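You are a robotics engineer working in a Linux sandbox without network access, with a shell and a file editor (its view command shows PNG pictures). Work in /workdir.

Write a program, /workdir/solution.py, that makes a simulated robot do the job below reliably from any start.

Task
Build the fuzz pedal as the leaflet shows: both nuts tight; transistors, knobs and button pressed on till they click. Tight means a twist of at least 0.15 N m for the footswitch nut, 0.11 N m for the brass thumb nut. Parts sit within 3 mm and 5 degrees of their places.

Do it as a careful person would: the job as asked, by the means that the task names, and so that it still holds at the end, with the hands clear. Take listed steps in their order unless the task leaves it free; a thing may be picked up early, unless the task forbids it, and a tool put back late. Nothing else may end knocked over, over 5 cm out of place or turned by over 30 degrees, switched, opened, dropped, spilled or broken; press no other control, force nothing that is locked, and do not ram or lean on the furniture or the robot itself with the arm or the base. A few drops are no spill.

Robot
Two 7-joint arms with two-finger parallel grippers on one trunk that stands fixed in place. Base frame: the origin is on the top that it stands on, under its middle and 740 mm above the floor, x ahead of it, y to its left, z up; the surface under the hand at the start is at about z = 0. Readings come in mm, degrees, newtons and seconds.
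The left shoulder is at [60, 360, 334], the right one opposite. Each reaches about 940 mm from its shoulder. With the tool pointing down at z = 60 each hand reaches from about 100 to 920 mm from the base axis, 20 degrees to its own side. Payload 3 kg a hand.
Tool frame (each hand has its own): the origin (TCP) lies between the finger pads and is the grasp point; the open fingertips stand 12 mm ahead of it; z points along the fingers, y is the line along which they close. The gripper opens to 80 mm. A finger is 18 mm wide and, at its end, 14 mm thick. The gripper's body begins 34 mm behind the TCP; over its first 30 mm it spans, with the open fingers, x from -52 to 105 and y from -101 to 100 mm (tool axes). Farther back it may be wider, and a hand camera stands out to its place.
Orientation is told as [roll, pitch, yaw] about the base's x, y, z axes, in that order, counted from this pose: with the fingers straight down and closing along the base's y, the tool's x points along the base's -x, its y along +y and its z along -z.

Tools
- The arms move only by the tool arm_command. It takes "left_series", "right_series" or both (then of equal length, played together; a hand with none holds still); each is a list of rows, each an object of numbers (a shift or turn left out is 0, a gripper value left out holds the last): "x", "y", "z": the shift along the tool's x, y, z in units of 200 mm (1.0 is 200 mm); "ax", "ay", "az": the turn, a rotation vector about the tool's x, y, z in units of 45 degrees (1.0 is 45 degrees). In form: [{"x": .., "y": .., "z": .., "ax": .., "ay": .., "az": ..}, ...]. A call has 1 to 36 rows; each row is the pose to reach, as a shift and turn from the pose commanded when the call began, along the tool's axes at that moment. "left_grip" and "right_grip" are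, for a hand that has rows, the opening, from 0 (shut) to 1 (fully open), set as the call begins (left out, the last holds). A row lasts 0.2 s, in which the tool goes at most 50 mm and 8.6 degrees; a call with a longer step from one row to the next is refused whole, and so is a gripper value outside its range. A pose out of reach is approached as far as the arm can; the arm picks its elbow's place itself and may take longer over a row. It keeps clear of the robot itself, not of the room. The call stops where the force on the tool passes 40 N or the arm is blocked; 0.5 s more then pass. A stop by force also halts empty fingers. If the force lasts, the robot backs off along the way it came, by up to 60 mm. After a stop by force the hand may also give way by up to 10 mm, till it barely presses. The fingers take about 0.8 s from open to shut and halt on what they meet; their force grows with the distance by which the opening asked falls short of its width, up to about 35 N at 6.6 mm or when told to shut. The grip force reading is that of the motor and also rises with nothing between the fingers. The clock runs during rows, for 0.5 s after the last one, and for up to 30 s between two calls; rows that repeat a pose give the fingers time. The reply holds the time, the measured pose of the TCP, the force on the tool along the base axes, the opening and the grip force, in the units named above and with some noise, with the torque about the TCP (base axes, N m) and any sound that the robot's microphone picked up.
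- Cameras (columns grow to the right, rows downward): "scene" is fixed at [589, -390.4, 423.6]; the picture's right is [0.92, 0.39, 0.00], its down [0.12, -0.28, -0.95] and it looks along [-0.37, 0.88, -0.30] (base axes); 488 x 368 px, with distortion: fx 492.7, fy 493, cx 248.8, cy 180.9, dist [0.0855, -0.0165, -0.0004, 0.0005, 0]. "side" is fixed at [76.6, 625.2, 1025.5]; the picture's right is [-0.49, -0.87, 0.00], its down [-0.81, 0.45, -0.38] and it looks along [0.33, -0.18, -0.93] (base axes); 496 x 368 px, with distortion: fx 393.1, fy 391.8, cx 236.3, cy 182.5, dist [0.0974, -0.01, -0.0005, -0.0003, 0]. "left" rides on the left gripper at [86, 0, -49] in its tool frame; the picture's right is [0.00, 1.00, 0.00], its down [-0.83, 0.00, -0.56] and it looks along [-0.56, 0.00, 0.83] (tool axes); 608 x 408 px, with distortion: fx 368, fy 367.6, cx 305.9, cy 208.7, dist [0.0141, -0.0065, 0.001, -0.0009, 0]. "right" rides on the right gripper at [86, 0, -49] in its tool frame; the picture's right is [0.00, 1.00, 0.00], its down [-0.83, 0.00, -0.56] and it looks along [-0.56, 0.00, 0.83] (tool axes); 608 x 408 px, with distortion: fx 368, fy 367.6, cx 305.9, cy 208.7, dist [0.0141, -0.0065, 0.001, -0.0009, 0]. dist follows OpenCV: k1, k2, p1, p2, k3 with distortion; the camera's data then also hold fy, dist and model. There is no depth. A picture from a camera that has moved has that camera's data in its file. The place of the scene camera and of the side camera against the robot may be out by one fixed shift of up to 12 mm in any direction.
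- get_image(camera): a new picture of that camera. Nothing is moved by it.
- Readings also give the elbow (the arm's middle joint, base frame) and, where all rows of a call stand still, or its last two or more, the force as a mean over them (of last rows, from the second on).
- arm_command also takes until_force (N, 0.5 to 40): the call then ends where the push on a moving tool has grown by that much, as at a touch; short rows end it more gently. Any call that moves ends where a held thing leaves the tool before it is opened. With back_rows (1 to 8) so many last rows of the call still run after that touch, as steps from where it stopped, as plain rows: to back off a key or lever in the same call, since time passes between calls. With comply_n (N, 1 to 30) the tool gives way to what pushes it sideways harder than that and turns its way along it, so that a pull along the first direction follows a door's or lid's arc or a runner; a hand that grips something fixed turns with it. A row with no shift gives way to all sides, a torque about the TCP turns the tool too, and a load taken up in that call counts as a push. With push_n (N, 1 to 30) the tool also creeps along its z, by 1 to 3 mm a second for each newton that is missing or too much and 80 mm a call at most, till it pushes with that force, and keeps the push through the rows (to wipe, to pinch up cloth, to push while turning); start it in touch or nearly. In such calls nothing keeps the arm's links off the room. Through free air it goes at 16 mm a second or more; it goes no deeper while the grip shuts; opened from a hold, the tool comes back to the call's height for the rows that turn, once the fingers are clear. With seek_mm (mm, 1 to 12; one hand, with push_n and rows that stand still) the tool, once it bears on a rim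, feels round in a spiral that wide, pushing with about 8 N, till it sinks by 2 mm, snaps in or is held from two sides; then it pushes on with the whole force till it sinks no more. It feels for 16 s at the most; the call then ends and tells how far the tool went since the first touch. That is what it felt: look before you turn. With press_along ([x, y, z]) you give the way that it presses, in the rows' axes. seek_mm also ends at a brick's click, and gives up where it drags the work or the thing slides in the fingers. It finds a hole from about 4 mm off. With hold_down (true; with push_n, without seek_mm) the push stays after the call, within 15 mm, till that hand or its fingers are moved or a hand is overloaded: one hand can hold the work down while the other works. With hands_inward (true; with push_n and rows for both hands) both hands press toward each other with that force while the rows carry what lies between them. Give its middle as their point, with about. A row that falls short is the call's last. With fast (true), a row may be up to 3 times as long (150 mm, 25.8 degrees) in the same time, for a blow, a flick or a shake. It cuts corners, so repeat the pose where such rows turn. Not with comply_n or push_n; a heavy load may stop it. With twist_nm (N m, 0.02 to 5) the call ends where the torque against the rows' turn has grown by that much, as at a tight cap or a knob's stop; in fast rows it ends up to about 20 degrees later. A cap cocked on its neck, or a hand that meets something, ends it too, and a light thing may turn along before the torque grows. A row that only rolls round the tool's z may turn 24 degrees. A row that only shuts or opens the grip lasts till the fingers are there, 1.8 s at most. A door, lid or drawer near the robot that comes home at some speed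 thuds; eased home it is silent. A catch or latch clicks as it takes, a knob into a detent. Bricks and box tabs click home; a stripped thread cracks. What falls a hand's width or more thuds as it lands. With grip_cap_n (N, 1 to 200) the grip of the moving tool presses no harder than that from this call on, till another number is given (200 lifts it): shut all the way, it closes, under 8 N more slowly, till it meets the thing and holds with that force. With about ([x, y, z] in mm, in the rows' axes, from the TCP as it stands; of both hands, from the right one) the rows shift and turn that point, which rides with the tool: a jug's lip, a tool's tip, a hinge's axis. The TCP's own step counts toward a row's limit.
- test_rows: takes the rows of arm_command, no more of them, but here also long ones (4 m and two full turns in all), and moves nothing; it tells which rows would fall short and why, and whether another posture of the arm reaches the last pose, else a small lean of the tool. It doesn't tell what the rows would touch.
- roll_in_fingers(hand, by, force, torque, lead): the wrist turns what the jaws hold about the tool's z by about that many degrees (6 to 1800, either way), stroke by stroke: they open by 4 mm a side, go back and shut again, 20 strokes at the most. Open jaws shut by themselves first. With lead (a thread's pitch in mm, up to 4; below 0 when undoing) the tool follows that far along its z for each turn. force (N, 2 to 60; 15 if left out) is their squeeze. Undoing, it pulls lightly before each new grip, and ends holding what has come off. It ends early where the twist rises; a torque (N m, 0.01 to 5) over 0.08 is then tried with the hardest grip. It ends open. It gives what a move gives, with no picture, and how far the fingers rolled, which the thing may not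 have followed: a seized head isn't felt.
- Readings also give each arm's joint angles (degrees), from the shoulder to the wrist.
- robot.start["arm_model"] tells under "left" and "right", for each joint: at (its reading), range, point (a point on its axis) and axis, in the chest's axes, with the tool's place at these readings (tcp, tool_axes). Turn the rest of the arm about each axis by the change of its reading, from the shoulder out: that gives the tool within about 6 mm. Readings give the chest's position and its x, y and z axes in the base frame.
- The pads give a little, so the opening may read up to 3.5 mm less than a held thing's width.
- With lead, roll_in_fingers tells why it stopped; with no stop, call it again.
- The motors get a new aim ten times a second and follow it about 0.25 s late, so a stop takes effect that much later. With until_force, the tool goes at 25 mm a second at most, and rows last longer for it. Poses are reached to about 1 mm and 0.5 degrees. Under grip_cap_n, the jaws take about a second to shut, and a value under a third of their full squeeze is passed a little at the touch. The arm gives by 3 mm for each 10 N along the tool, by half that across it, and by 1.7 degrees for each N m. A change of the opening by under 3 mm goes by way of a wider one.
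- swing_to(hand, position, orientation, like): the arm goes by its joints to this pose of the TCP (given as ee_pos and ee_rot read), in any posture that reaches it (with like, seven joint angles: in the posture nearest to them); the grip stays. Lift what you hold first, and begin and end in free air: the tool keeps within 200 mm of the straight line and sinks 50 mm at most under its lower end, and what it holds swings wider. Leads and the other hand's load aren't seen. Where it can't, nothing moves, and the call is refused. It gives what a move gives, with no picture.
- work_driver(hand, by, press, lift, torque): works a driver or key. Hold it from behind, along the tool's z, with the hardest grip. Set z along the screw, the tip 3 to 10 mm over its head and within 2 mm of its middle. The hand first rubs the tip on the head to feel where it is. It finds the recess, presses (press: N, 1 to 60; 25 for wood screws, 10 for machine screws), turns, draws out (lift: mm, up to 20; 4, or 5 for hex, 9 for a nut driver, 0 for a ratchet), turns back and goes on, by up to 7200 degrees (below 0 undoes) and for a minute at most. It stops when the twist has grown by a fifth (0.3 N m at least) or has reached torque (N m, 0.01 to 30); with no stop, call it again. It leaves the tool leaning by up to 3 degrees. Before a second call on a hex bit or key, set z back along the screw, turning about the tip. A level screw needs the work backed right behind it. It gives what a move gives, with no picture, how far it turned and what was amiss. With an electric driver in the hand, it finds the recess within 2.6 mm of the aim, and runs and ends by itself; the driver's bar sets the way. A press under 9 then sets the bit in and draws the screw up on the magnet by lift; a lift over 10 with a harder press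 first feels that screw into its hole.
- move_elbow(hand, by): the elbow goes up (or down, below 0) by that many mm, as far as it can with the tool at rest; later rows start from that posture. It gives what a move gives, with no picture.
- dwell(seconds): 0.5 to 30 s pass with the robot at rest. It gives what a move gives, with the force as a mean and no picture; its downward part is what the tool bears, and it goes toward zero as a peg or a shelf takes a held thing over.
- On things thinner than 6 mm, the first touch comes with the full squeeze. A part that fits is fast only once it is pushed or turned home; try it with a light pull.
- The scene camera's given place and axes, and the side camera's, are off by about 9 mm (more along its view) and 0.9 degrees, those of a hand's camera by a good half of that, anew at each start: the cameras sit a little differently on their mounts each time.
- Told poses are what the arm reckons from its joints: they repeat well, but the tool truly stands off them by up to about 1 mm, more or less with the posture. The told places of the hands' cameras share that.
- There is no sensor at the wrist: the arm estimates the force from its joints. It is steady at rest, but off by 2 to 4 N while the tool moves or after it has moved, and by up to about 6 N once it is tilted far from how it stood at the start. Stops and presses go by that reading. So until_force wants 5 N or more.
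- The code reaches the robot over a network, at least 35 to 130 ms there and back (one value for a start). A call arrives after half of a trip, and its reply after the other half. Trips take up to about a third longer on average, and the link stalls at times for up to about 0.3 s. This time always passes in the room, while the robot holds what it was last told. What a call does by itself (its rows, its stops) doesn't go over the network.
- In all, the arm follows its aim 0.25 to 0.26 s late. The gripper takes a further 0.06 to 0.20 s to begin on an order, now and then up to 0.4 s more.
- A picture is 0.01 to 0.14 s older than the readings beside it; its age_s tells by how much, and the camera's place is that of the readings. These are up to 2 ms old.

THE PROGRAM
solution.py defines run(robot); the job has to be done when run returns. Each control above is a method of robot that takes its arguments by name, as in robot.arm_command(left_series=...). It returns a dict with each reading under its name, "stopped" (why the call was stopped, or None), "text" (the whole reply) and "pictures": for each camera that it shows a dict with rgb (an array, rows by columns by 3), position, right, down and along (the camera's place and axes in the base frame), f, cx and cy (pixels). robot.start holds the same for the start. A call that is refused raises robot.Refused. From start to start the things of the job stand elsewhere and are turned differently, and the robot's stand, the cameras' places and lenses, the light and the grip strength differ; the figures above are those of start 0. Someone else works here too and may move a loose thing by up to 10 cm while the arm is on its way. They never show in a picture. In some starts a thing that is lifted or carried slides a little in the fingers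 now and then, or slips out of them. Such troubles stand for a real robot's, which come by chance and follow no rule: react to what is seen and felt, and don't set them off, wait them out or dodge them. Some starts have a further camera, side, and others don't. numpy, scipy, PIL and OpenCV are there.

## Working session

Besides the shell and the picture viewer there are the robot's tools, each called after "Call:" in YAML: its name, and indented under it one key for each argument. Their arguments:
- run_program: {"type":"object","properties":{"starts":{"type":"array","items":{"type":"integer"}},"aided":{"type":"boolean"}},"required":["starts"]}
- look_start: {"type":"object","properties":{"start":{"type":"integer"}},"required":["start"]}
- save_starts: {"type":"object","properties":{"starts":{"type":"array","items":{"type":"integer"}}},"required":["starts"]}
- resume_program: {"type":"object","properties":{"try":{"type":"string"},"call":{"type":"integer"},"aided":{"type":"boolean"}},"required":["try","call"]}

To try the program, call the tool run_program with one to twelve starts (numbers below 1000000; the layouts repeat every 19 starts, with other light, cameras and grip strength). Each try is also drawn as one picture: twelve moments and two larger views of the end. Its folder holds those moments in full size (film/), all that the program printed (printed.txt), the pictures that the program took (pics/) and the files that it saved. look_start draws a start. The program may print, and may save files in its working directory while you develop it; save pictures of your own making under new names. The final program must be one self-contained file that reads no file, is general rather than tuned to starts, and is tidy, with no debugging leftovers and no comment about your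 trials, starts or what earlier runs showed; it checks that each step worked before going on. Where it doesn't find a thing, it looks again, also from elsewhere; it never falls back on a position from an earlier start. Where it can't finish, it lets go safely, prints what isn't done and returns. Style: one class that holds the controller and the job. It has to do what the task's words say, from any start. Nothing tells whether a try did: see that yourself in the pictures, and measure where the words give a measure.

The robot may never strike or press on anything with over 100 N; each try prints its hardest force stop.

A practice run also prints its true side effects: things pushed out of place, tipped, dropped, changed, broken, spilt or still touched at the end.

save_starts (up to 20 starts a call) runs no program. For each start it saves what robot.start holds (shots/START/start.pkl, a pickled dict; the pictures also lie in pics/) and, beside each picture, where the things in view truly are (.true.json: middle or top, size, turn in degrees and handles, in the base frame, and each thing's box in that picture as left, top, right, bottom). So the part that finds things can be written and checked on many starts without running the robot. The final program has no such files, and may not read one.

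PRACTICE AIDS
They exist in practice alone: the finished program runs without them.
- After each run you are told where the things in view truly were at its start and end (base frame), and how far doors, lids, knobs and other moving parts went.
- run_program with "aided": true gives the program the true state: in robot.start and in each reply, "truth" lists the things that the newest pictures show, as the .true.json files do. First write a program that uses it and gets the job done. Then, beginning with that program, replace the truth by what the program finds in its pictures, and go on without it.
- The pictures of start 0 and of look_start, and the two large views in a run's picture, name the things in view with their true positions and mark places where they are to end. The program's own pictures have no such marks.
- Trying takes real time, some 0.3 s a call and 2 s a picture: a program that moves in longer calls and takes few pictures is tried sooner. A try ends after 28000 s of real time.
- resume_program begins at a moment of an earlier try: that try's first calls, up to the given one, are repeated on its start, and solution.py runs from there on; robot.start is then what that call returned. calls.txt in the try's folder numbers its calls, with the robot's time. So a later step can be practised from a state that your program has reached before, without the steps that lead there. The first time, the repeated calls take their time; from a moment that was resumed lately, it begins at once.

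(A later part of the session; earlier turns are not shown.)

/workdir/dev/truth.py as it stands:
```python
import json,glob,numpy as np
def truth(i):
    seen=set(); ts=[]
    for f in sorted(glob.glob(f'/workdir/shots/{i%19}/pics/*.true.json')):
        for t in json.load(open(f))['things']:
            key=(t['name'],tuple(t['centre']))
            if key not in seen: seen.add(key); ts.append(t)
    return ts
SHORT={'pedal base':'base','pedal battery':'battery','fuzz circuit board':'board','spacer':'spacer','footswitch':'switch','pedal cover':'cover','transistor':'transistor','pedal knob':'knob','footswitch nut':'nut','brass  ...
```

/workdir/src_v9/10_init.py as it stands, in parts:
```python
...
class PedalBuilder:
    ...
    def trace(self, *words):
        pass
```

```bash
cd /workdir; sed -n '/#120 /,/#440 /p' runs/073_start199/trace.txt | grep -v "swing ended" | cut -c1-170 | tr -s ' ' | grep -n "" | sed -n '1,20p;48,135p'
```

```text
1:[218s #120 p42] saved 120
2:[218s #120 p42] ==== STEP transistor
3:[218s #120 p42] pick transistor left 6.18 [ 0. 0. 18.5 0. 180. 0. ]
4:[220s #122 p43] locate transistor 0.76 59 [ 0.19 -0.5 0.01 0. 0. -0. ] [27. 27.]
5:[224s #124 p44] locate transistor 0.75 59 [ 0.21 -0.04 0.15 0. -0. -0. ] [54.]
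6:[226s #126 p44] gripped [-0.04 0.42 -0.13 0. -0.1 0.2 ] 8.70 [ 0.6 -0.1 0.6]
7:[226s #127 p44] true in hand [ 0.4 0.9 -0.6] tilt 0 yaw -165
8:[226s #127 p45] in hand 0.37 15 [ 0. -0.16 0.17 0. -0. 0. ]
9:[232s #129 p45] > swing_to {'hand': 'left', 'position': [401.24321813390816, 23.99163998083907, 118.64227712332416], 'orientation': [-1.895326733598322e-07, -0.09999975
10:[232s #129 p45] SETBACK the transistor slipped out of the fingers
11:[235s #133 p47] survey 2 ['l', 'l'] [ 0 0 94]
12:[296s #173 p63] survey 16 ['l', 'l', 'l', 'l', 'l', 'l', 'l', 'l', 'l', 'l', 'r', 'r', 'l', 'l', 'r', 'r'] [ 3 13 70 158 137 126 78 30 11]
13:[296s #173 p63] found transistor 0.87 [139.85 146.16 4.75] 100.23 0
14:[296s #173 p63] pick transistor right 6.26 [-8.75 0. 7.15 0. 90. 0. ]
15:[326s #187 p70] calibrated right [1, 0, 1, 0, 7] 0.50 [-0.02 5.31 -4.86 -0.25 -0.46 0.31]
16:[334s #190 p71] locate transistor 0.81 59 [ 0.01 -2.52 7.3 -4.05 -0. 0. ] [ 4. 18. 8. 5. 9. 30. 11. 4.]
17:[335s #192 p72] locate transistor 0.67 59 [-0.08 0.02 0.15 0.65 -0. 0. ] [49.]
18:[338s #194 p72] gripped [ 0.31 0.34 -0.23 0. 0. 0.12] 8.40 [1.2 2.1 1.3]
19:[338s #195 p72] true in hand [ 0.8 0.6 -1.2] tilt 91 yaw 178
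20:[338s #195 p73] in hand 0.49 21 [-0.03 -0.39 0. 0.14 -0. -0. ]
48:[408s #244 p81] down 13 [-0.03 0.96 -2.11 -0.1 -0.2 -0.05] [0.4 1.1 3.5]
49:[412s #247 p81] down 7 [-0.51 -0.98 -2.5 0.3 0.3 -0.06] [0.6 1.7 1. ]
50:[413s #248 p81] down 13 [-0.68 -0.84 -2.4 0.2 0.3 -0.06] [0.3 1.8 3.4]
51:[417s #252 p81] down 7 [ 0.52 1.2 -2.11 -0.1 0.2 -0.05] [-1.3 1.7 1.7]
52:[419s #253 p81] down 13 [ 0.39 1.25 -2.01 -0.1 0.2 -0.05] [-1.2 1.8 2.5]
53:[422s #256 p81] down 7 [-1.1 -0.36 -2.31 0.2 -0. -0.15] [-2.1 1.8 1.8]
54:[424s #257 p81] down 13 [-0.95 -0.19 -2.21 0.2 -0. -0.15] [-2.8 1.7 4. ]
55:[427s #260 p81] down 7 [ 1.28 -1.09 -2.2 0.2 0. 0.35] [0.2 3.9 2.8]
56:[428s #261 p81] down 13 [ 1.11 -0.94 -2.1 0.1 -0.1 0.35] [0.3 3.8 4.8]
57:[431s #264 p81] down 7 [-0.81 0.74 -2.41 0.2 -0. -0.15] [-0.4 1.1 2.8]
58:[433s #265 p81] down 13 [-0.9 0.7 -2.21 0.2 -0. -0.15] [-0.8 1.9 3.6]
59:[436s #268 p81] down 7 [ 1.88 0.04 -2.2 0.2 -0.1 -0.15] [2.3 5.1 3.1]
60:[438s #269 p81] down 13 [ 1.64 0.37 -2.1 0.2 -0. -0.15] [1.5 5.5 3.9]
61:[442s #273 p81] down 7 [-1.86 0.4 -2.51 -0.1 0.2 0.05] [-1.4 1.7 4. ]
62:[443s #274 p81] down 13 [-1.9 0.49 -2.41 -0.1 0.3 0.05] [-2.2 0.7 5.7]
63:[443s #274 p81] SETBACK the transistor did not go in
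64:[454s #281 p81] pick transistor right 2.93 [ 0. 0. 18.5 0. 180. 0. ]
65:[457s #283 p82] locate transistor 0.85 59 [-0.75 0.6 0.03 0. 0. 0. ] [30. 32. 5. -2. 5. 2. 2. -1.]
66:[459s #285 p83] locate transistor 0.78 59 [ 0.66 -0.33 -0.02 0. -0. -0. ] [46.]
67:[462s #287 p83] gripped [-0.28 0.49 -0.18 -0.1 0. -0.1 ] 8.70 [-0.6 2.2 2.7]
68:[462s #288 p83] true in hand [ 0.7 0.1 -0.8] tilt 180 yaw 105
69:[462s #288 p84] in hand 0.64 21 [ 0. 0.47 0.24 -0. 0. 0. ]
70:[465s #291 p84] true in hand [ 1.3 -0.6 -0. ] tilt 180 yaw 105
71:[465s #291 p85] locate board 0.86 598 [ 0.03 -0.31 -0.1 -0. -0. 0.59] [336. 335.]
72:[465s #291 p85] grip transistor 0.66 0.53 0.42 0.56 [-0.14 0.01 0.31 -0. -0.43 -0. ]
73:[466s #293 p85] true in hand [ 0.4 0.4 -0. ] tilt 180 yaw 104
74:[466s #293 p85] true in hand [-18.8 -19.7 9. ] tilt 0 yaw 10
75:[466s #293 p86] locate board 0.76 447 [-0.04 -0.28 0.15 -0. -0. -0.12] [550.]
76:[466s #293 p86] grip transistor 0.66 0.53 0.86 2.37 [-0.41 -0. 0.62 0. 1.6 -0. ]
77:[468s #294 p86] over [ 0.28 0.08 -7.67 0.1 -0. 0.01]
78:[470s #295 p86] down 7 [-0.23 0.09 0.23 0.1 -0. 0.01] [1.1 2.3 2. ]
79:[471s #296 p86] down 13 [-0.07 -0.29 0.23 0.1 -0. 0.01] [0.9 2. 1.6]
80:[478s #301 p86] down 9 [ 0.48 0.1 -1.27 0. -0.1 0.01] [-0.1 1. 2.4]
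81:[480s #302 p86] down 17 [ 0.89 0.06 -1.07 0.3 0.2 0.01] [0.1 1.1 3.5]
82:[481s #303 p86] down 26 [ 1.7 -0.63 -0.37 0.1 0.2 0.01] [-4.1 -2.9 24.8]
83:[483s #304 p86] SETBACK the transistor did not click
84:[483s #304 p86] pick transistor right 6.57 [ 10.5 -0. -1.75 68.88 -0. -166.3 ]
85:[490s #307 p87] locate transistor 0.71 43 [ -6.18 2.68 9.55 94.4 -48.78 94.39] [18. 18. 12. 16. 15. 11. 10. 18.]
86:[490s #307 p87] SETBACK the transistor does not rest as it seemed
87:[490s #307 p87] drag board right [ 25. -43.3 0. ]
88:[503s #310 p88] locate board 0.84 570 [ 0.27 0.12 -0.12 0. -0. 0.07] [305. 305.]
89:[504s #312 p89] locate board 0.79 539 [-0.03 -0.36 0.01 0. 0. 0.1 ] [532.]
90:[513s #317 p89] SETBACK there is no room to turn the transistor over
91:[513s #317 p89] pick transistor right 39.53 [-11.73 0. 0.15 0. 56. 0. ]
92:[526s #320 p90] locate transistor 0.53 59 [-0.04 -6.33 6.48 45.14 -0.02 0.01] [ 4. 11. 10. 3. 14. 5. 6. 10.]
93:[526s #320 p90] SETBACK the transistor does not rest as it seemed
94:[526s #320 p90] drag board right [50. 0. 0.]
95:[535s #323 p91] locate board 0.51 604 [-3.27 1.6 -0.07 0.01 -0. -9.27] [ 49. 126.]
96:[537s #325 p92] locate board 0.80 517 [ 0.84 0.32 -0. 0. 0. -1.79] [498.]
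97:[546s #330 p92] pick transistor right 5.35 [ -11.43 -0. 10.94 -158.93 0. -84.5 ]
98:[552s #333 p93] locate transistor 0.07 59 [ 0.01 5.92 15.62 44.8 0.01 -0.03] [-18. -18. -17. -14. -15. -15. -15. -15.]
99:[552s #333 p93] SETBACK the transistor is not where it was
100:[559s #339 p96] survey 3 ['r', 'r', 'r'] [ 0 2 26 62]
101:[559s #339 p96] found transistor 0.74 [426.48 -21.35 28.34] 0.00 1
102:[559s #339 p96] pick transistor right 8.81 [ 0. 0. 20.69 0. 162. 0. ]
103:[569s #341 p97] locate transistor 0.78 56 [ 0.25 0.27 0.02 0. -0. -0. ] [22. 22. 8. 9. 8. 6. 11. 5.]
104:[570s #343 p98] locate transistor 0.60 46 [ 0.58 0.06 0.02 -0. -0. 0. ] [32.]
105:[573s #345 p98] gripped [ 0.32 -0.15 -0.13 -0.03 0. -0.09] 8.70 [-1.6 3.9 0.9]
106:[573s #346 p98] true in hand [ 0.3 0.1 -0.5] tilt 180 yaw -74
107:[573s #346 p98] true in hand [18.8 18.8 -6.5] tilt 0 yaw -169
108:[573s #346 p99] in hand 0.49 17 [ 0. 0.06 0.22 -0. 0. 0. ]
109:[582s #352 p99] pick transistor right 4.98 [ 0. 0. 18.5 0. 180. 0. ]
110:[589s #355 p100] locate transistor 0.78 51 [-0.54 0.46 0.02 0. -0. 0. ] [28. 28. 6. 1. 4. 6. 7. 1.]
111:[590s #357 p101] locate transistor 0.72 59 [ 1.16 -0.11 0.11 0. 0. 0. ] [48.]
112:[593s #359 p101] gripped [ 0.22 -0.22 0.13 0.1 -0. -0.1 ] 8.70 [0.5 3. 0.8]
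113:[593s #360 p101] true in hand [ 0.9 0.1 -0.7] tilt 180 yaw 105
114:[593s #360 p102] in hand 0.65 20 [-0. 0.24 -0.16 0. -0. -0. ]
115:[597s #363 p102] true in hand [ 0.5 -0.5 0.1] tilt 180 yaw 105
116:[597s #363 p103] locate board 0.41 625 [-5.82 2.67 -0.07 0.02 -0.02 -6.25] [-27. 66.]
117:[597s #363 p103] grip transistor 0.71 0.00 0.47 0.54 [-0.23 -0.01 0.2 0. -0.67 -0. ]
118:[599s #365 p103] true in hand [ 0.6 -0.5 -0.6] tilt 180 yaw 105
119:[599s #365 p103] true in hand [ 4.1 -30.3 9.5] tilt 0 yaw -41
120:[599s #365 p104] locate board 0.38 476 [-0.06 -0.16 -0.15 -0. 0. -0.17] [91.]
121:[599s #365 p104] SETBACK the board is not where it was
122:[618s #380 p108] survey 4 ['r', 'r', 'r', 'r'] [ 0 0 3 39 44]
123:[618s #380 p108] found board 0.60 [433.63 -0.95 26. ] 30.67 1
124:[618s #380 p108] pick transistor right 4.35 [ 0. 0. 18.5 0. 180. 0. ]
125:[622s #382 p109] locate transistor 0.80 59 [ 0.77 1.66 0.01 0. -0. -0. ] [29. 28. 3. -3. 2. 3. 4. -5.]
126:[624s #384 p110] locate transistor 0.69 59 [ 0.27 0.08 0.06 0. -0. -0. ] [49.]
127:[626s #386 p110] gripped [-0.5 -0.04 0.4 -0.1 0.1 0. ] 8.70 [2.2 3. 2. ]
128:[626s #387 p110] true in hand [ 0.1 -0.2 -0.6] tilt 180 yaw -45
129:[626s #387 p111] in hand 0.63 21 [-0. 0.2 -0.11 -0. -0. 0. ]
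130:[631s #390 p111] true in hand [ 0.4 -0.5 0.1] tilt 180 yaw -44
131:[631s #390 p112] locate board 0.84 618 [ 0.44 -0.12 0.05 -0. 0. 0.05] [333. 333.]
132:[631s #390 p112] grip transistor 0.68 0.00 0.43 1.19 [-0.03 -0.01 0.41 -0. -0.19 -0. ]
133:[633s #392 p112] true in hand [ 0.8 -0.1 -0.6] tilt 180 yaw -45
134:[633s #392 p112] true in hand [-6.6 26.6 9.5] tilt 0 yaw 130
135:[633s #392 p113] locate board 0.72 260 [-0.09 0.29 0.39 -0. 0. -0.04] [414.]
```

```bash
cd /workdir; cat dev/show.py; python3 dev/show.py 073_start199 3 1 0 44 72 83 86 87 90
```

```text
exec(open('/workdir/dev/off.py').read())
# show.py run cols zoom overlay ids...
run=sys.argv[1]; b=builder(int(glob.glob(f'/workdir/runs/{run}*')[0].split('start')[1])); T=[]
ids=[]
for a in sys.argv[5:]: ids+=list(range(int(a.split('-')[0]),int(a.split('-')[-1])+1))
for i in ids:
    v=shot(b,run,i); im=overlay(b,v,[t for t in b.things if t.pose is not None] if sys.argv[4]=="1" else [],float(sys.argv[3])); cv2.putText(im,str(i),(3,14),0,0.5,(0,255,255)); T.append(im)
sheet(T,int(sys.argv[2]))
```

View /workdir/pics/s.png

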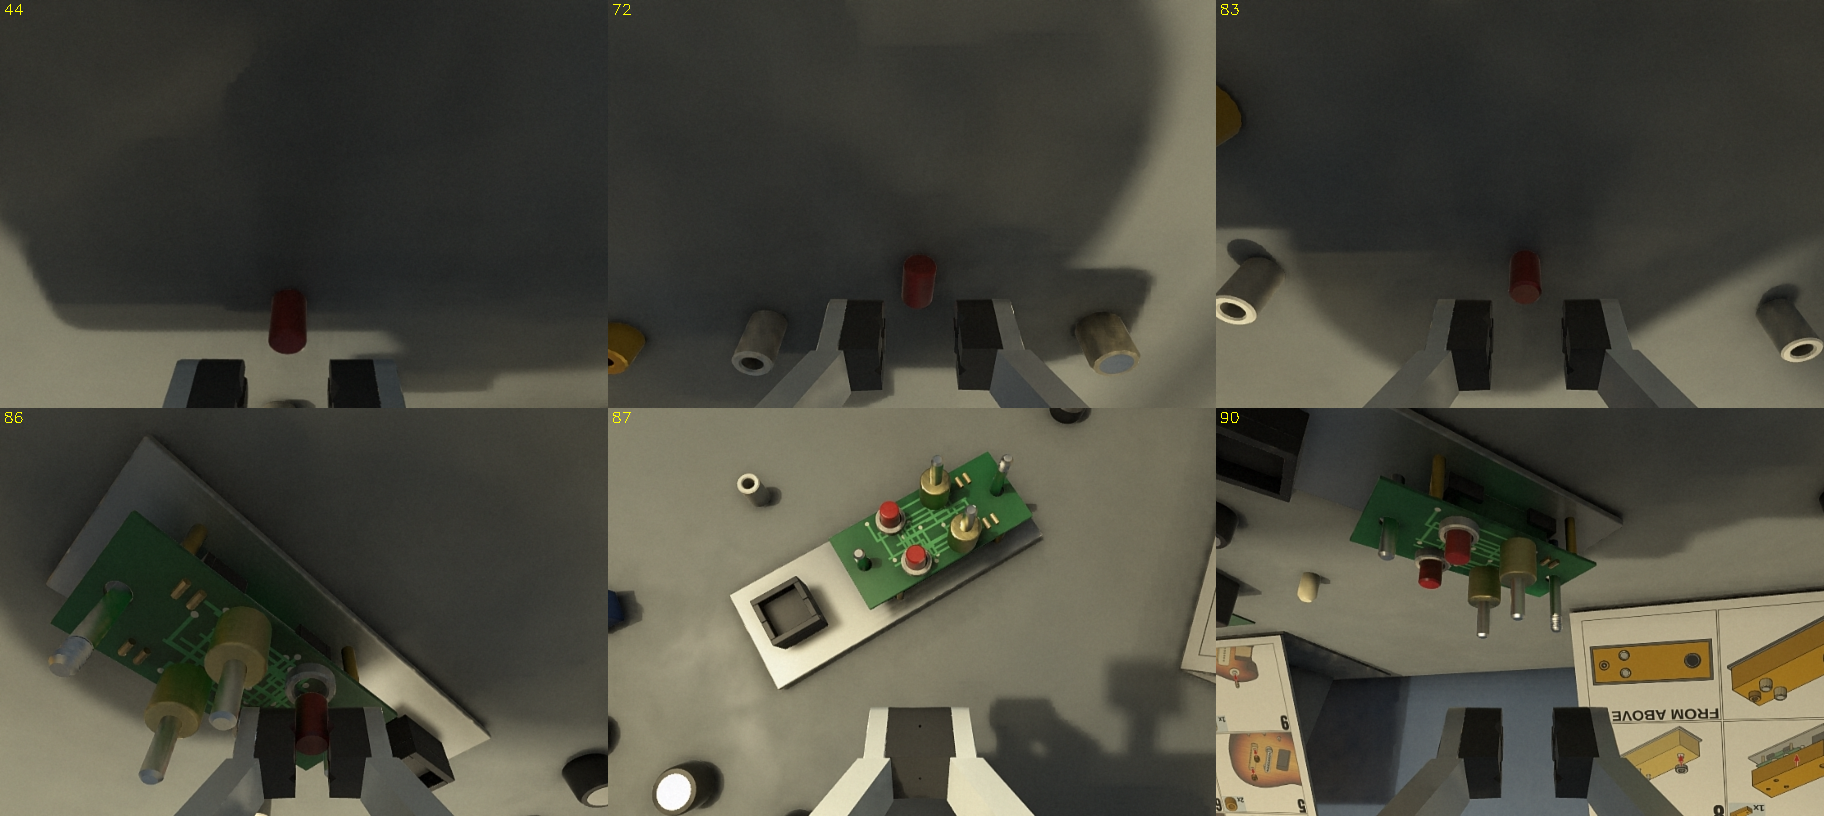

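```bash
cd /workdir; for s in 200 192; do echo == $s; grep -n -B3 -A3 -E "passe|40 N|force on" runs/073_start$s/trace.txt | cut -c1-260 | tr -s ' ' | head -20; done; for s in 192 196 200 201 203 204 206 208; do grep -h SETBACK runs/073_start$s/trace.txt | cut -c1-120 | sed "s/^/$s /"; done
```

```text
== 200
207-[412s #256 p84] locate cover 0.74 218 [ 0.33 0.14 0.58 -0. -0. -0.08] [260.]
208-[412s #256 p84] grip thumb nut 0.70 0.72 0.43 0.99 [ 0.41 0.03 0. -0. -0.99 -0. ]
209-[415s #259 p84] over [ -0. -0.74 -11.01 -0. -0. 0.35]
210:[416s #260 p84] > arm_command {'until_force': 9} stopped in row 3 (right hand): the force on the tool passed its limit at 40 N (the readings are from after the stop); the commanded pose is now the measured one | stops so far: 1, the hardest at 40 N
211-[416s #260 p84] down 9 [ 0.48 0.14 -1.01 -0. -0. 0.45] [ 3.3 0.4 -0.2]
212-[418s #261 p84] stroke 140 140.20 False 2.31 14.90
213-[426s #264 p84] stroke 110 110.35 False -0.09 15.10
--
582-[1363s #845 p191] locate cover 0.79 156 [ 0.07 0.39 0.29 -0. 0. 0. ] [145.]
583-[1363s #845 p191] grip knob 0.64 0.71 0.57 0.75 [ 0.36 -0.01 -0.2 0. 0.57 0. ]
584-[1364s #846 p191] over [ -0.09 0.05 -14.24 -0.1 0.1 -0.16]
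585:[1366s #847 p191] > arm_command {'until_force': 7} TOUCH | heard: snap / stops so far: 1, the hardest at 40 N
586-[1366s #847 p191] down 7 [-0.03 -0.14 0.26 -0.1 0.1 -0.16] [1.3 0.1 4.1]
587-[1369s #849 p191] saved 849
588-[1369s #849 p191] ==== STEP knob
--
606-[1415s #880 p199] locate cover 0.86 156 [ 0.56 0.75 -0.01 0. -0. -0.09] [104.]
607-[1415s #880 p199] grip knob 0.67 0.76 0.24 0.81 [-0.1 -0.02 -0.15 0. 0.59 0. ]
608-[1416s #881 p199] over [ 0.03 -0.09 -14.17 -0.1 0. 0.18]
609:[1419s #882 p199] > arm_command {'until_force': 7} TOUCH | heard: snap / stops so far: 1, the hardest at 40 N
== 192
424-[953s #622 p167] turn -1 0.86
425-[953s #622 p167] along -1 true -87.00 -62.00
426-[953s #622 p167] tightened 53 -1 -1 0
427:[959s #625 p167] > arm_command {'until_force': 8} stopped in row 9 (left hand): the force on the tool passed its limit at 40 N (the readings are from after the stop); the commanded pose is now the measured one | stops so far: 1, the hardest at 40 N
428-[966s #629 p167] play -0.10 [ 7.3 -3.6]
429-[967s #630 p167] saved 630
430-[967s #630 p167] ==== STEP footswitch nut
--
551-[1276s #817 p205] locate cover 0.74 187 [-0.01 0.08 -0.44 -0. -0. -0.05] [221.]
552-[1276s #817 p205] grip knob 0.54 0.68 0.38 0.92 [ 0.01 0.04 -0.11 -0. 1.06 -0. ]
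553-[1278s #818 p205] over [ 0.63 -0.01 -13.83 -0.1 0. -0.25]
554:[1280s #819 p205] > arm_command {'until_force': 7} TOUCH | heard: snap / stops so far: 1, the hardest at 40 N
555-[1280s #819 p205] down 7 [-0.19 -0.12 -0.74 -0.1 0. -0.25] [-1.8 -0.4 -1. ]
556-[1282s #821 p205] saved 821
557-[1282s #821 p205] ==== STEP knob
--
569-[1294s #833 p210] locate cover 0.75 106 [-0.05 -0.09 -0.21 0. -0. 0.05] [139.]
570-[1294s #833 p210] grip knob 0.54 0.71 0.47 1.38 [-0.07 -0.01 -0.29 -0. 1.03 -0. ]
571-[1295s #834 p210] over [ -0.34 0.27 -14.26 -0. -0.2 0.02]
572:[1298s #835 p210] > arm_command {'until_force': 7} TOUCH | heard: snap / stops so far: 1, the hardest at 40 N
192 [279s #158 p54] SETBACK the transistor is not where it was
192 [503s #335 p104] SETBACK the fingers met something on the way to the knob
196 [186s #81 p33] SETBACK the battery is not where it was
201 [321s #198 p63] SETBACK there is no room for this grip on the spacer
201 [379s #243 p77] SETBACK the footswitch has slid in the fingers
203 [1239s #768 p193] SETBACK the button is not where it was
204 [228s #129 p45] SETBACK the board has slid in the fingers
204 [1005s #638 p163] SETBACK the arm has no room for a move
206 [367s #245 p79] SETBACK the knob is not where it was
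208 [383s #225 p63] SETBACK the spacer is not where it was
208 [490s #307 p84] SETBACK the footswitch has slid in the fingers
```

```bash
cd /workdir; cat dev/screw.sh; bash dev/screw.sh 073 150 | head -60
```

```text
cd /workdir; for d in runs/$1*; do echo "== $d"; sed -n '/STEP thumb/,/STEP knob/p' $d/trace.txt | grep -E "stroke|STEP|thread|play|tightened|along|SETBACK" | sed -E 's/^\[[^]]*\] //' | tr -s ' ' | awk '/^stroke/{printf "%d%s ", $3,($4=="True"?"!":""); next}/along/{printf "(%s/%s) ",$4+0,$5+0; next}{printf "| %s ", $0}' | sed 's/| ====/\n/g' | cut -c1-${2:-1200}; echo; done
== runs/073_start190

 STEP thumb nut 140 110 | play 5.10 [11.19 -4.91] 280 280 280 280 280 182 | play 0.90 [ 8.1 -3.8] (-89/71) 19 (-89/50) 19 (-89/30) 20 (-89/9) 19 (-89/
 STEP footswitch nut 140 110 | play 4.90 [10.17 -3.73] 280 280 280 280 280 110 | play 0.80 [ 6.1 -3.7] (-89/-120) 19 (-89/-139) 19 (-89/-159) 19 (-89/
 STEP knob 

== runs/073_start192

 STEP thumb nut | SETBACK the fingers met something on the way to the knob 140 111 | play 5.30 [11.64 -4.66] 279 280 280 280 280 254 | play 0.70 [ 8.1
 STEP footswitch nut 139 109! | play 5.10 [ 9.05 -5.05] 279 280 280 280 280 182 | play 0.20 [ 6. -3.2] (-87/62) 19 (-87/42) 19 (-87/22) 20 (-87/2) 19 
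 STEP knob 

== runs/073_start196

 STEP thumb nut 80 128! 42 | play 5.40 [12.15 -4.25] 210 210 210 210 210 210 210 210 | play 0.40 [ 8.1 -3.3] (-90/-35) 20 (-90/-55) 20 (-91/-75) 19 (-
 STEP footswitch nut 140 110 | play 4.80 [ 9.49 -4.31] 270 84! 202! 270 270 270 108 | play 0.90 [ 6.3 -3.6] (-91/-144) 20 (-91/-164) 19 (-91/177) 19 (
 STEP knob 

== runs/073_start199

 STEP thumb nut | SETBACK the knob slipped out of the fingers 139! 110 | play 5.20 [11.37 -4.83] 280 280 280 280 280 218 | play 0.80 [ 8.1 -3.7] (-60/
 STEP footswitch nut | SETBACK the footswitch nut has slid in the fingers 139 110 | play 4.50 [ 9.63 -3.87] 280 280 280 280 246 | play 1.10 [ 6.3 -3.8
 STEP knob 

== runs/073_start200

 STEP thumb nut 140 110 | play 5.40 [10.61 -5.79] 279 280 280 280 280 280 | play 0.50 [ 8.1 -3.4] (-85/-6) 19 (-85/-26) 19 (-85/-46) 19 (-85/-66) 19 (
 STEP footswitch nut 30 50 50 50 50 | play 4.90 [ 8.99 -4.91] 50 50 50 50 50 50 50 50 50 50 50 50 50 50 50 50 49 50 50 50 49 50 50 50 50 50 50 50 50 5
 STEP knob 

== runs/073_start201

 STEP thumb nut 140 110 | play 5.10 [11.71 -4.39] 280 280 280 280 280 181 | play 1.00 [ 8.4 -3.6] (98/-62) 19 (97/-83) 19 (97/-103) 19 (97/-123) 19 (9
 STEP footswitch nut 139 109 | play 4.70 [ 9.13 -4.57] 269 270 270 270 270 88 | play 0.70 [ 6.2 -3.5] (97/-41) 19 (97/-61) 19 (97/-80) 20 (97/-101) 19
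 STEP knob 

== runs/073_start203

 STEP thumb nut 140 110 | play 5.30 [11.98 -4.32] 259 260 260 259 260 260 94 | play 0.60 [ 8.2 -3.4] (-93/75) 20 (-93/55) 19 (-93/35) 20 (-93/14) 20 (
 STEP footswitch nut 139 110 | play 4.90 [ 8.44 -5.46] 270 270 270 270 270 159 | play 0.80 [ 6.3 -3.5] (-94/-175) 20 (-94/165) 19 (-94/145) 19 (-94/12
 STEP knob 

== runs/073_start204

 STEP thumb nut 120 130 | play 5.20 [11.77 -4.43] 259 260 260 261 261 260 57 | play 0.90 [ 8.5 -3.4] (-83/-25) 19 (-83/-45) 19 (-83/-64) 19 (-83/-85) 
 STEP footswitch nut 139 110 | play 4.80 [ 9.49 -4.31] 279 280 | SETBACK the arm has no room for a move | play 3.50 [ 7.55 -4.95] 279 280 280 167 | pl
 STEP knob 

== runs/073_start205

 STEP thumb nut 139 110 | play 5.10 [11.67 -4.43] 123! 280 50! 280 280 280 176! 112! | play 0.90 [ 8.2 -3.7] (-91/-1) 19 (-91/-21) 19 (-91/-40) 20 (-9
 STEP footswitch nut 139 110 | play 4.60 [ 8.04 -5.56] 280 79! 281 281 280 201 | play 1.00 [ 6.3 -3.7] (-91/-62) 19 (-91/-82) 19 (-91/-101) 19 (-91/-1
 STEP knob 

== runs/073_start206

 STEP thumb nut 139 110 | play 5.10 [11.12 -4.98] 279 280 280 280 280 181 | play 0.80 [ 8.4 -3.4] (-135/-174) 20 (-135/167) 19 (-135/146) 19 (-135/127
 STEP footswitch nut 49 110 89 | play 4.90 [ 9.55 -4.35] 110 101! 110 111 110 110 110 110 110 110 111 110 110 82 | play 1.00 [ 6.5 -3.5] (-136/1) 19 (
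 STEP knob 
```

```bash
cd /workdir; python3 - <<'E'
import re,glob
for d in sorted(glob.glob('runs/073_*')):
    L=open(d+'/trace.txt').read().split('==== STEP ')
    for sec in L:
        name=sec.split('\n')[0]
        if 'nut' not in name: continue
        al=re.findall(r'along (\S+) true (\S+) (\S+)',sec)
        import numpy as np
        try: rel=np.array([float(b)-float(a) for _,a,b in al if a!='None' and b!='None'])
        except Exception as e: print(e); continue
        dd=(np.diff(rel)+180)%360-180
        seated=np.flatnonzero(np.abs(dd)<10)
        k=seated[0] if len(seated) else len(dd)
        t=re.findall(r'tightened.*',sec)
        print(d[-3:],name[:5],'strokes',len(dd),'seated at',k,'after',int(-dd[k:].sum()),'first5',(-dd[k:k+6]).astype(int),'last10',int(-dd[-10:].sum()),t, re.findall(r'play (\S+)',sec))
E
ls runs | tail -30 | tr '\n' ' '; ls runs/073_start190 | grep -v shot_ | grep -v state_
```

```text
190 thumb strokes 58 seated at 18 after 15 first5 [1 1 0 1 0 1] last10 3 ['tightened 57 2 0 0'] ['5.10', '0.90', '-0.10']
190 foots strokes 29 seated at 22 after 17 first5 [9 1 4 1 1 0] last10 62 ['tightened 28 -1 -1 3'] ['4.90', '0.80', '-0.30']
192 thumb strokes 54 seated at 13 after 26 first5 [9 3 2 1 1 0] last10 3 ['tightened 53 -1 -1 0'] ['5.30', '0.70', '-0.10']
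192 foots strokes 24 seated at 19 after 1 first5 [0 1 0 0 0] last10 90 ['tightened 23 0 0 3'] ['5.10', '0.20', '0.20']
196 thumb strokes 37 seated at 12 after 16 first5 [5 1 1 0 1 0] last10 3 ['tightened 36 -4 1 3'] ['5.40', '0.40', '0.20']
196 foots strokes 34 seated at 24 after 6 first5 [2 1 0 1 0 1] last10 6 ['tightened 33 -1 0 3'] ['4.80', '0.90', '-0.10']
199 thumb strokes 26 seated at 15 after 24 first5 [ 9 10  1  0  1  0] last10 15 ['tightened 25 -2 -1 3'] ['5.20', '0.80', '0.00']
199 foots strokes 35 seated at 29 after 16 first5 [4 4 4 4 0 0] last10 93 ['tightened 34 0 -1 3'] ['4.50', '1.10', '0.00']
200 thumb strokes 51 seated at 13 after 21 first5 [3 3 2 1 0 1] last10 4 ['tightened 50 1 1 0'] ['5.40', '0.50', '0.00']
200 foots strokes 44 seated at 25 after 8 first5 [ 1 -1  1  0  1  0] last10 5 ['tightened 43 0 2 3'] ['4.90', '0.80', '-0.10']
201 thumb strokes 26 seated at 17 after 15 first5 [5 2 2 1 3 0] last10 29 ['tightened 25 2 1 3'] ['5.10', '1.00', '-0.50']
201 foots strokes 28 seated at 25 after 10 first5 [5 5 0] last10 147 ['tightened 27 -1 -3 3'] ['4.70', '0.70', '-0.40']
203 thumb strokes 52 seated at 13 after 30 first5 [8 3 4 3 0 1] last10 2 ['tightened 51 0 -2 0'] ['5.30', '0.60', '0.00']
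203 foots strokes 38 seated at 21 after 23 first5 [7 3 3 5 0 1] last10 3 ['tightened 37 3 1 3'] ['4.90', '0.80', '0.00']
204 thumb strokes 58 seated at 16 after 26 first5 [8 1 1 0 1 1] last10 3 ['tightened 57 1 1 1'] ['5.20', '0.90', '0.10']
204 foots strokes 31 seated at 20 after 14 first5 [6 3 1 2 1 0] last10 8 ['tightened 30 2 0 3'] ['4.80', '3.50', '0.50', '0.10']
205 thumb strokes 30 seated at 18 after 18 first5 [6 2 6 0 1 0] last10 10 ['tightened 29 -2 5 3'] ['5.10', '0.90', '0.10']
205 foots strokes 33 seated at 27 after 12 first5 [3 8 0 1 0 0] last10 83 ['tightened 32 0 0 3'] ['4.60', '1.00', '0.00']
206 thumb strokes 35 seated at 17 after 20 first5 [5 3 3 4 1 0] last10 2 ['tightened 34 -1 2 3'] ['5.10', '0.80', '0.10']
206 foots strokes 55 seated at 23 after 8 first5 [1 0 0 1 0 1] last10 2 ['tightened 54 1 0 3'] ['4.90', '1.00', '0.10']
207 thumb strokes 36 seated at 16 after 12 first5 [2 2 1 1 1 0] last10 4 ['tightened 35 0 3 3'] ['5.40', '0.70', '0.10']
207 foots strokes 30 seated at 26 after 9 first5 [4 0 4 1] last10 122 ['tightened 29 -1 0 3'] ['4.70', '1.00', '0.20']
208 thumb strokes 58 seated at 17 after 20 first5 [9 1 1 0 0 1] last10 2 ['tightened 57 2 1 0'] ['5.10', '0.90', '0.10']
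208 foots strokes 56 seated at 21 after 28 first5 [5 3 4 6 1 1] last10 3 ['tightened 55 2 1 1'] ['4.90', '0.80', '-0.10']
064_start169 064_start172 064_start173 064_start174 064_start175 064_start176 064_start178 064_start179 064_start187 064_start189 065_start174 066_start174 067_start178 068_start169 069_start174 070_start189 071_start173 072_start173 073_start190 073_start192 073_start196 073_start199 073_start200 073_start201 073_start203 073_start204 073_start205 073_start206 073_start207 073_start208 calls.txt
film
film.png
pics
printed.txt
solution.py
start.pkl
trace.txt
```

```bash
cd /workdir; python3 - <<'E'
import re,glob,numpy as np
tot=0;false=0
for d in sorted(glob.glob('runs/073_*')+glob.glob('runs/064_*')+glob.glob('runs/06[0-3]_*')):
    try: L=open(d+'/trace.txt').read().split('==== STEP ')
    except: continue
    for sec in L:
        name=sec.split('\n')[0]
        if 'nut' not in name: continue
        ev=re.findall(r'stroke 20 (\S+) (\S+) .*\n(?:.*\n){0,3}?.*along (\S+) true (\S+) (\S+)',sec)
        if len(ev)<3: continue
        try: rel=np.array([float(e[4])-float(e[3]) for e in ev])
        except: continue
        dd=np.r_[-20,(np.diff(rel)+180)%360-180]
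        st=np.array([e[1]=='True' for e in ev])
        s=''.join(('!' if x else '.') if abs(y)<13 else ('X' if x else '_') for x,y in zip(st,dd))
        tot+=1; false+=s.count('X')
        print(d[5:8],d[-3:],name[:5],s)
print(tot,false)
E
```

```text
061 136 foots ________________________
063 152 thumb ___________________.....................................
063 152 foots __________________.___................................
063 158 thumb ________________.........
063 158 foots __________________________!........!!
063 161 thumb _____________...................................!.!...
063 161 foots ________________________.!.!..!
063 162 thumb ________________......................................
063 162 foots _______________________...!............!.............!
063 163 thumb __________...................................
063 163 foots ______________________..................................
063 164 thumb __________________........................................
063 165 thumb _______________.....................................
063 165 foots ________________...!...!.............!
063 167 thumb ______________..!!.............!
063 167 foots ________________________!!!
063 168 thumb ____________..........................................
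063 168 foots ______________________.........................................................................
063 170 thumb __________________........................!.........
063 170 foots _______________...!.........!.!
064 164 thumb __________________........................................
064 164 foots _________________________.........!........................
064 166 thumb _________________............................................
064 166 foots ___________________.....!.!........................!
064 172 thumb ___________X........!....!
064 172 foots _____________________!!!
064 173 thumb _______________.!!....!
064 173 foots ______________________!!!
064 175 thumb _______________.!!!
064 175 foots _______________________...!!!
064 176 thumb ____________.......!..............!........!
064 176 foots ______________________.!!!
064 178 thumb _______________.........................................
064 178 foots ___________________............!.................
064 179 thumb __________.......................................
064 179 foots _____________________................................!..
064 187 thumb _________________..................................
064 187 foots _____________________.................................
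064 189 thumb ____________.....!!...!
064 189 foots ____________________.!!..!
073 190 thumb __________________........................................
073 190 foots _____________________.....!!!
073 192 thumb _____________.........................................
073 192 foots __________________.!..!!
073 196 thumb ____________!.....................!.!
073 196 foots ________________________.!......!!
073 199 thumb _______________...!..!...!
073 199 foots _____________________________...!!!
073 200 thumb _____________......................................
073 200 foots ________________________...........!.....!.!
073 201 thumb _________________..!!....!
073 201 foots _________________________!!!
073 203 thumb _____________.......................................
073 203 foots _____________________..............!!!
073 204 thumb _______________........................!..................
073 204 foots __________________....!....!..!
073 205 thumb _______!_________....!.......!
073 205 foots ___________________________!.!..!
073 206 thumb _________________.......!.....!...!
073 206 foots _____________________X_........................!......!
073 207 thumb _______________...!....!...........!
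073 207 foots __________________________.!!!
073 208 thumb _________________.........................................
073 208 foots _____________________............!......................
64 2
```

```bash
cd /workdir; cat dev/off.py dev/t14.py dev/t5.py dev/all5.sh; python3 -c "import pyflakes" ; python3 -c "import pycodestyle"
```

```text
import pickle,glob,sys,time,json
exec(''.join(open(f).read() for f in sorted(glob.glob('/workdir/src/*.py'))))
exec(open('/workdir/dev/truth.py').read())
np.set_printoptions(suppress=True, precision=2, linewidth=200)
KIND={'pedal base':'base','pedal battery':'battery','fuzz circuit board':'board','spacer':'spacer','footswitch':'footswitch','pedal cover':'cover','transistor':'transistor','pedal knob':'knob','footswitch nut':'footswitch nut','brass thumb nut':'thumb nut','footswitch button':'button'}
def builder(start):
    class R: Refused=KeyError
    R.start=pickle.load(open(f'/workdir/shots/{start%19}/start.pkl','rb'))
    return PedalBuilder(R)
def overlay(b,view,things,zoom=2,crop=None):
    im=cv2.resize(np.clip(view.raw if hasattr(view,'raw') else view.rgb,0,255).astype(np.uint8)[...,::-1].copy(),None,fx=zoom,fy=zoom,interpolation=cv2.INTER_CUBIC)
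    allp=[]
    for t in things:
        P,uv,n=b.outline(view,t)
        if len(P)<2: continue
        d,w=b.nearest_edges(view,uv,n,1.5); allp.append(uv)
        for p,a,c in zip((uv+.5)*zoom-.5,d,w): cv2.circle(im,(int(round(p[0])),int(round(p[1]))),1 if zoom>1.5 else 0,(255,0,255) if c>.3 and abs(a)<.9 else (255,255,0),-1)
    if crop:
        c=(np.vstack(allp).min(0)+np.vstack(allp).max(0))/2*zoom if allp else (300*zoom,200*zoom)
        im=cv2.getRectSubPix(im,crop,(float(int(c[0]))+.5,float(int(c[1]))+.5))
    return im
def sheet(T,cols,out='/workdir/pics/s.png'):
    T=list(T)
    while len(T)%cols: T.append(T[0]*0)
    cv2.imwrite(out,np.vstack([np.hstack(T[r:r+cols]) for r in range(0,len(T),cols)]))
def shot(b,run,i):
    d=pickle.load(open(glob.glob(f'/workdir/runs/{run}*/shot_{i:03d}.pkl')[0],'rb'))
    arm=b.arms[d['arm']=='right']; arm.pose=d['pose']; arm.gap=d['gap']; arm.camera=d['camera']
    b.things=[SimpleNamespace(**t) for t in d['things']]; arm.load=None
    for t,l in zip(b.things,d['load']):
        if l: arm.load=t; t.pose=arm.pose@t.grip
    v=b.make_view(arm,d['pic']); v.raw=d['pic']['rgb']; v.truth=d['truth']; return v
def world(start):
    b=builder(start); T=truth(start); s=start%19; b.things=[]
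    for d in sorted(glob.glob('/workdir/runs/02[78]_start*/survey.pkl')):
        if int(d.split('start')[1].split('/')[0])%19==s:
            T=T+[t for t in pickle.load(open(d,'rb'))['truth'] if not any(u['name']==t['name'] and length(np.subtract(u['centre'],t['centre']))<8 for u in T)]
    b.wall={2:648,17:648,0:848,18:848}.get(s,548)
    for t in T:
        if t['name']=='pedal leaflet': b.leaflet=frame(*t['centre'][:2],0,t['yaw']+90)@frame(-96.5)
        if t['name'] in KIND: b.things.append(SimpleNamespace(kind=KIND[t['name']],pose=frame(t['centre'][0],t['centre'][1],0,t['yaw']+90),seat=None,near=None,misfits=0))
    b.things.sort(key=lambda t:t.kind!='base'); b.things[0].seat=np.eye(4)
    b.things+=[SimpleNamespace(kind=k,pose=frame(x,b.wall-684),seat=None) for k,x in zip(STRANGERS,(235,300,365,436))]
    if s==0: b.leaflet=frame(513,568,0,1)
    if s==2: b.leaflet=frame(525,270.5,0,0)
    for a in b.arms: a.calibrated=True
    return b
SEATS=[('battery',30,0,6),('board',27.5,0,26),('transistor',10,13.5,27.65),('transistor',10,-13.5,27.65),('spacer',-14,0,27.65),('spacer',70,0,27.65),('footswitch',-62,0,18),('cover',0,0,6),('thumb nut',70,0,49),('footswitch nut',-62,0,49),('knob',38,14.5,50),('knob',38,-14.5,50),('button',-62,0,60)]
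def survey_data(start):
    d=glob.glob(f'/workdir/runs/*_start{start}/survey.pkl')[-1][:-11]; S=pickle.load(open(d+'/survey.pkl','rb'))
    class R: Refused=KeyError
    R.start=pickle.load(open(d+'/start.pkl','rb')); b=PedalBuilder(R); b.wall,b.leaflet=S['wall'],S['leaflet']; views=[]
    b.cams0=[a.camera for a in b.arms]
    for f in sorted(glob.glob(d+'/shot_*.pkl'))[:S['n']]:
        s=pickle.load(open(f,'rb')); arm=b.arms[s['arm']=='right']; arm.pose=s['pose']; arm.gap=s['gap']
        v=b.make_view(arm,s['pic']); v.raw=s['pic']['rgb']; views.append(v)
    for a,c,k in zip(b.arms,S['cams'],S['cal']): a.camera,a.calibrated=c,k
    K={**KIND,'control knob':'guitar knob','switch tip':'guitar switch tip'}
    b.true=[SimpleNamespace(kind=K[t['name']],pose=frame(*t['centre'][:2],0,t['yaw']+90)) for t in S['truth'] if t['name'] in K]
    b.all_true=S['truth']
    return b,views
exec(open('/workdir/dev/off.py').read())
ALL=[k for k,*_ in SEATS]+['base']+['guitar knob']*3+['guitar switch tip']
for s in map(int,sys.argv[1:]):
    b,views=survey_data(s); views=views[2:]; spots=b.table_spots(); t0=time.time()
    b.things=[SimpleNamespace(kind=k,pose=None,seat=None,near=None) for k in ALL]
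    b.detect(b.things,views,spots); out=[]
    for k in b.things:
        if k.pose is not None: k.score=max(c.score for c in b.candidates if c.kind==k.kind and length(c.pose[:3,3]-k.pose[:3,3])<.01)
    for t in b.true:
        near=[k for k in b.things if k.pose is not None and length(k.pose[:2,3]-t.pose[:2,3])<10]
        riv=max([(k.score,k.kind) for k in b.candidates if k.kind!=t.kind and length(k.pose[:2,3]-t.pose[:2,3])<10],default=(0,''))
        if not near or near[0].kind!=t.kind: out.append(f'!!MISS {t.kind} {t.pose[:2,3]} {[(k.kind,k.score) for k in near]}'); continue
        k=near[0]; o=offset(t.pose,k.pose); m=360/len(SYMMETRY.get(k.kind,[0]*9999)); a=(o[5]+m/2)%m-m/2
        out.append(f"{t.kind[:2]+t.kind[-1]} {k.score*100:.0f}"+(f'!({riv[1]} {riv[0]*100:.0f})' if riv[0]>k.score-.15 else '')+(f'!{o[:2]} {a:.0f}' if length(o[:2])>3 or abs(a)>4 else ''))
    F=sorted([k for k in b.candidates if all(length(k.pose[:2,3]-t.pose[:2,3])>=10 for t in b.true) and not b.overlaps(k)],key=lambda k:-k.score)
    print('start',s,f'{time.time()-t0:.0f}s',*out,'\n    false',[(k.kind,k.pose[:2,3].round().tolist(),round(float(k.score),2)) for k in F[:2]],flush=True)
exec(open('/workdir/dev/off.py').read())
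class Mock(PedalBuilder):
    def trace(self,*w):
        if w[0]=='SETBACK': self.out.append(f'\n   SETBACK {w[1]}\n  ')
    def travel(self,arm,goal):
        o=self.other(arm); o.q=o.parked
        p=self.route(arm,goal)
        if p is None: self.out.append('NOWAY'); arm.refused.append(goal); return False
        if arm.load:
            tr=self.links(arm,np.vstack([np.linspace(a,b,12) for a,b in zip(p,p[1:])]))[:,7]
            tilt=np.degrees(np.arccos((tr@arm.load.grip)[:,2,2].min())); z=(tr@arm.load.grip)[:,2,3].max()
            if tilt>15 or z>200: self.out.append(f'(tilt{tilt:.0f} z{z:.0f})')
        arm.q=goal; arm.pose=arm.aim=self.links(arm,goal)[0,7]; return True
    def pick(self,plan):
        t,arm=plan.thing,plan.take.arm; self.put(t,plan.take.place); self.reach(arm,self.vantage(arm,plan.take.posture,t)); arm.q=plan.take.posture
        t.grip=inverse(plan.take.grip.pose); t.origin=t.pose; arm.load=t; arm.gap=t.width=plan.take.grip.width; self.last=plan
    def set_down(self,arm,places):
        s=self.placings(arm,places)
        if not s: raise RuntimeError('no placing')
        self.reach(arm,s[0].posture); t,arm.load=arm.load,None; g=self.last.take.grip.pose
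        self.out.append(f'\n   shift {t.kind} {t.pose[:2,3].round()} {heading(t.pose):.0f} -> {s[0].place[:2,3].round()} {heading(s[0].place):.0f} {arm.name} c{self.last.cost:.0f} lean {np.degrees(np.arccos(-g[2,2])):.0f} at {g[:3,3].round()}\n  '); self.put(t,s[0].place)
    def come_to(self,t,st):
        self.reach(st.arm,self.vantage(st.arm,st.posture,t)); st.arm.q=st.posture; st.arm.aim=st.tool; self.out.append(f'RAKE {t.kind} {st.arm.name} c{st.cost:.0f} {offset(np.eye(4),st.grip.pose).round()} lean {np.degrees(np.arccos(-st.tool[2,2])):.0f}')
    def move(self,*a,**k): pass
    def find_missing(self): pass
    def recover(self):
        for a in self.arms:
            if a.load: t,a.load=a.load,None; self.put(t,t.origin)
    def do_step(self,step):
        if step is STEPS[0]: self.lay_out()
        arm=self.fetch(step); t=arm.load; host=self.host(step); S=self.placings(arm,[host.pose@step.seat])
        if not S: raise RuntimeError('no stance')
        ex=''
        if step.way=='screw':
            S=sorted(S[:8],key=lambda e:e.cost-np.ptp(self.roll_room(arm,e.posture,e.tool))/40); ex=f'/{np.ptp(self.roll_room(arm,S[0].posture,S[0].tool))}'
        self.reach(arm,self.vantage(arm,S[0].posture,host)); v=self.blank(arm); v.tool=arm.pose; n=len(self.outline(v,host)[0])
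        arm.q=S[0].posture; arm.load=None; t.seat=host.seat@step.seat; self.put(host,host.pose); self.out.append(f'{arm.name[0]}{self.last.cost:.0f}{ex}'+(f'[see{n}]' if n<80 else ''))
for s in map(int,sys.argv[1:]) if sys.argv[1:] else range(19):
    b=world(s); b.__class__=Mock; b.out=[]; t0=time.time()
    for a in b.arms: a.q=a.parked
    for step in STEPS:
        if not [t for t in b.things if t.kind==step.kind and t.seat is None]: b.out.append('MISSING'); continue
        for a in b.arms: a.refused.clear()
        ATTEMPTS=2;REPEATS=2
        if b.persist(b.do_step,step):
            t=[t for t in b.things if t.kind==step.kind and t.seat is None][0]; b.out.append(f'FAILED {t.pose[:2,3]}'); t.seat=b.host(step).seat@step.seat; b.put(b.things[0],b.things[0].pose)
    print(s,*b.out,f'({time.time()-t0:.0f}s)',flush=True)
cd /workdir; export OMP_NUM_THREADS=1 OPENBLAS_NUM_THREADS=1; echo ${@:-$(seq 0 18)} | xargs -n1 -P2 sh -c 'timeout 280 python3 dev/t5.py $0 > /tmp/m_$0.txt 2>&1'; for s in ${@:-$(seq 0 18)}; do cat /tmp/m_$s.txt; done | python3 -c "
import sys,re
s=sys.stdin.read(); s=re.sub(r'\s*\n\s+',' | ',s); s=re.sub(r' +',' ',s).replace('[ ','[').replace('. ',' ').replace('.]',']'); s=re.sub(r' lean (\d+) at \[(\S+) \S+ \S+\]',r' L\1',s); s=re.sub(r'\] -?\d+ ',']',s); print(s.replace('| |','|').replace('shift ','').replace('right ','R').replace('left ','L').replace('footswitch','fs').replace('transistor','tr'))"Traceback (most recent call last):
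  File "<string>", line 1, in <module>
    import pyflakes
ModuleNotFoundError: No module named 'pyflakes'
Traceback (most recent call last):
  File "<string>", line 1, in <module>
    import pycodestyle
ModuleNotFoundError: No module named 'pycodestyle'
```

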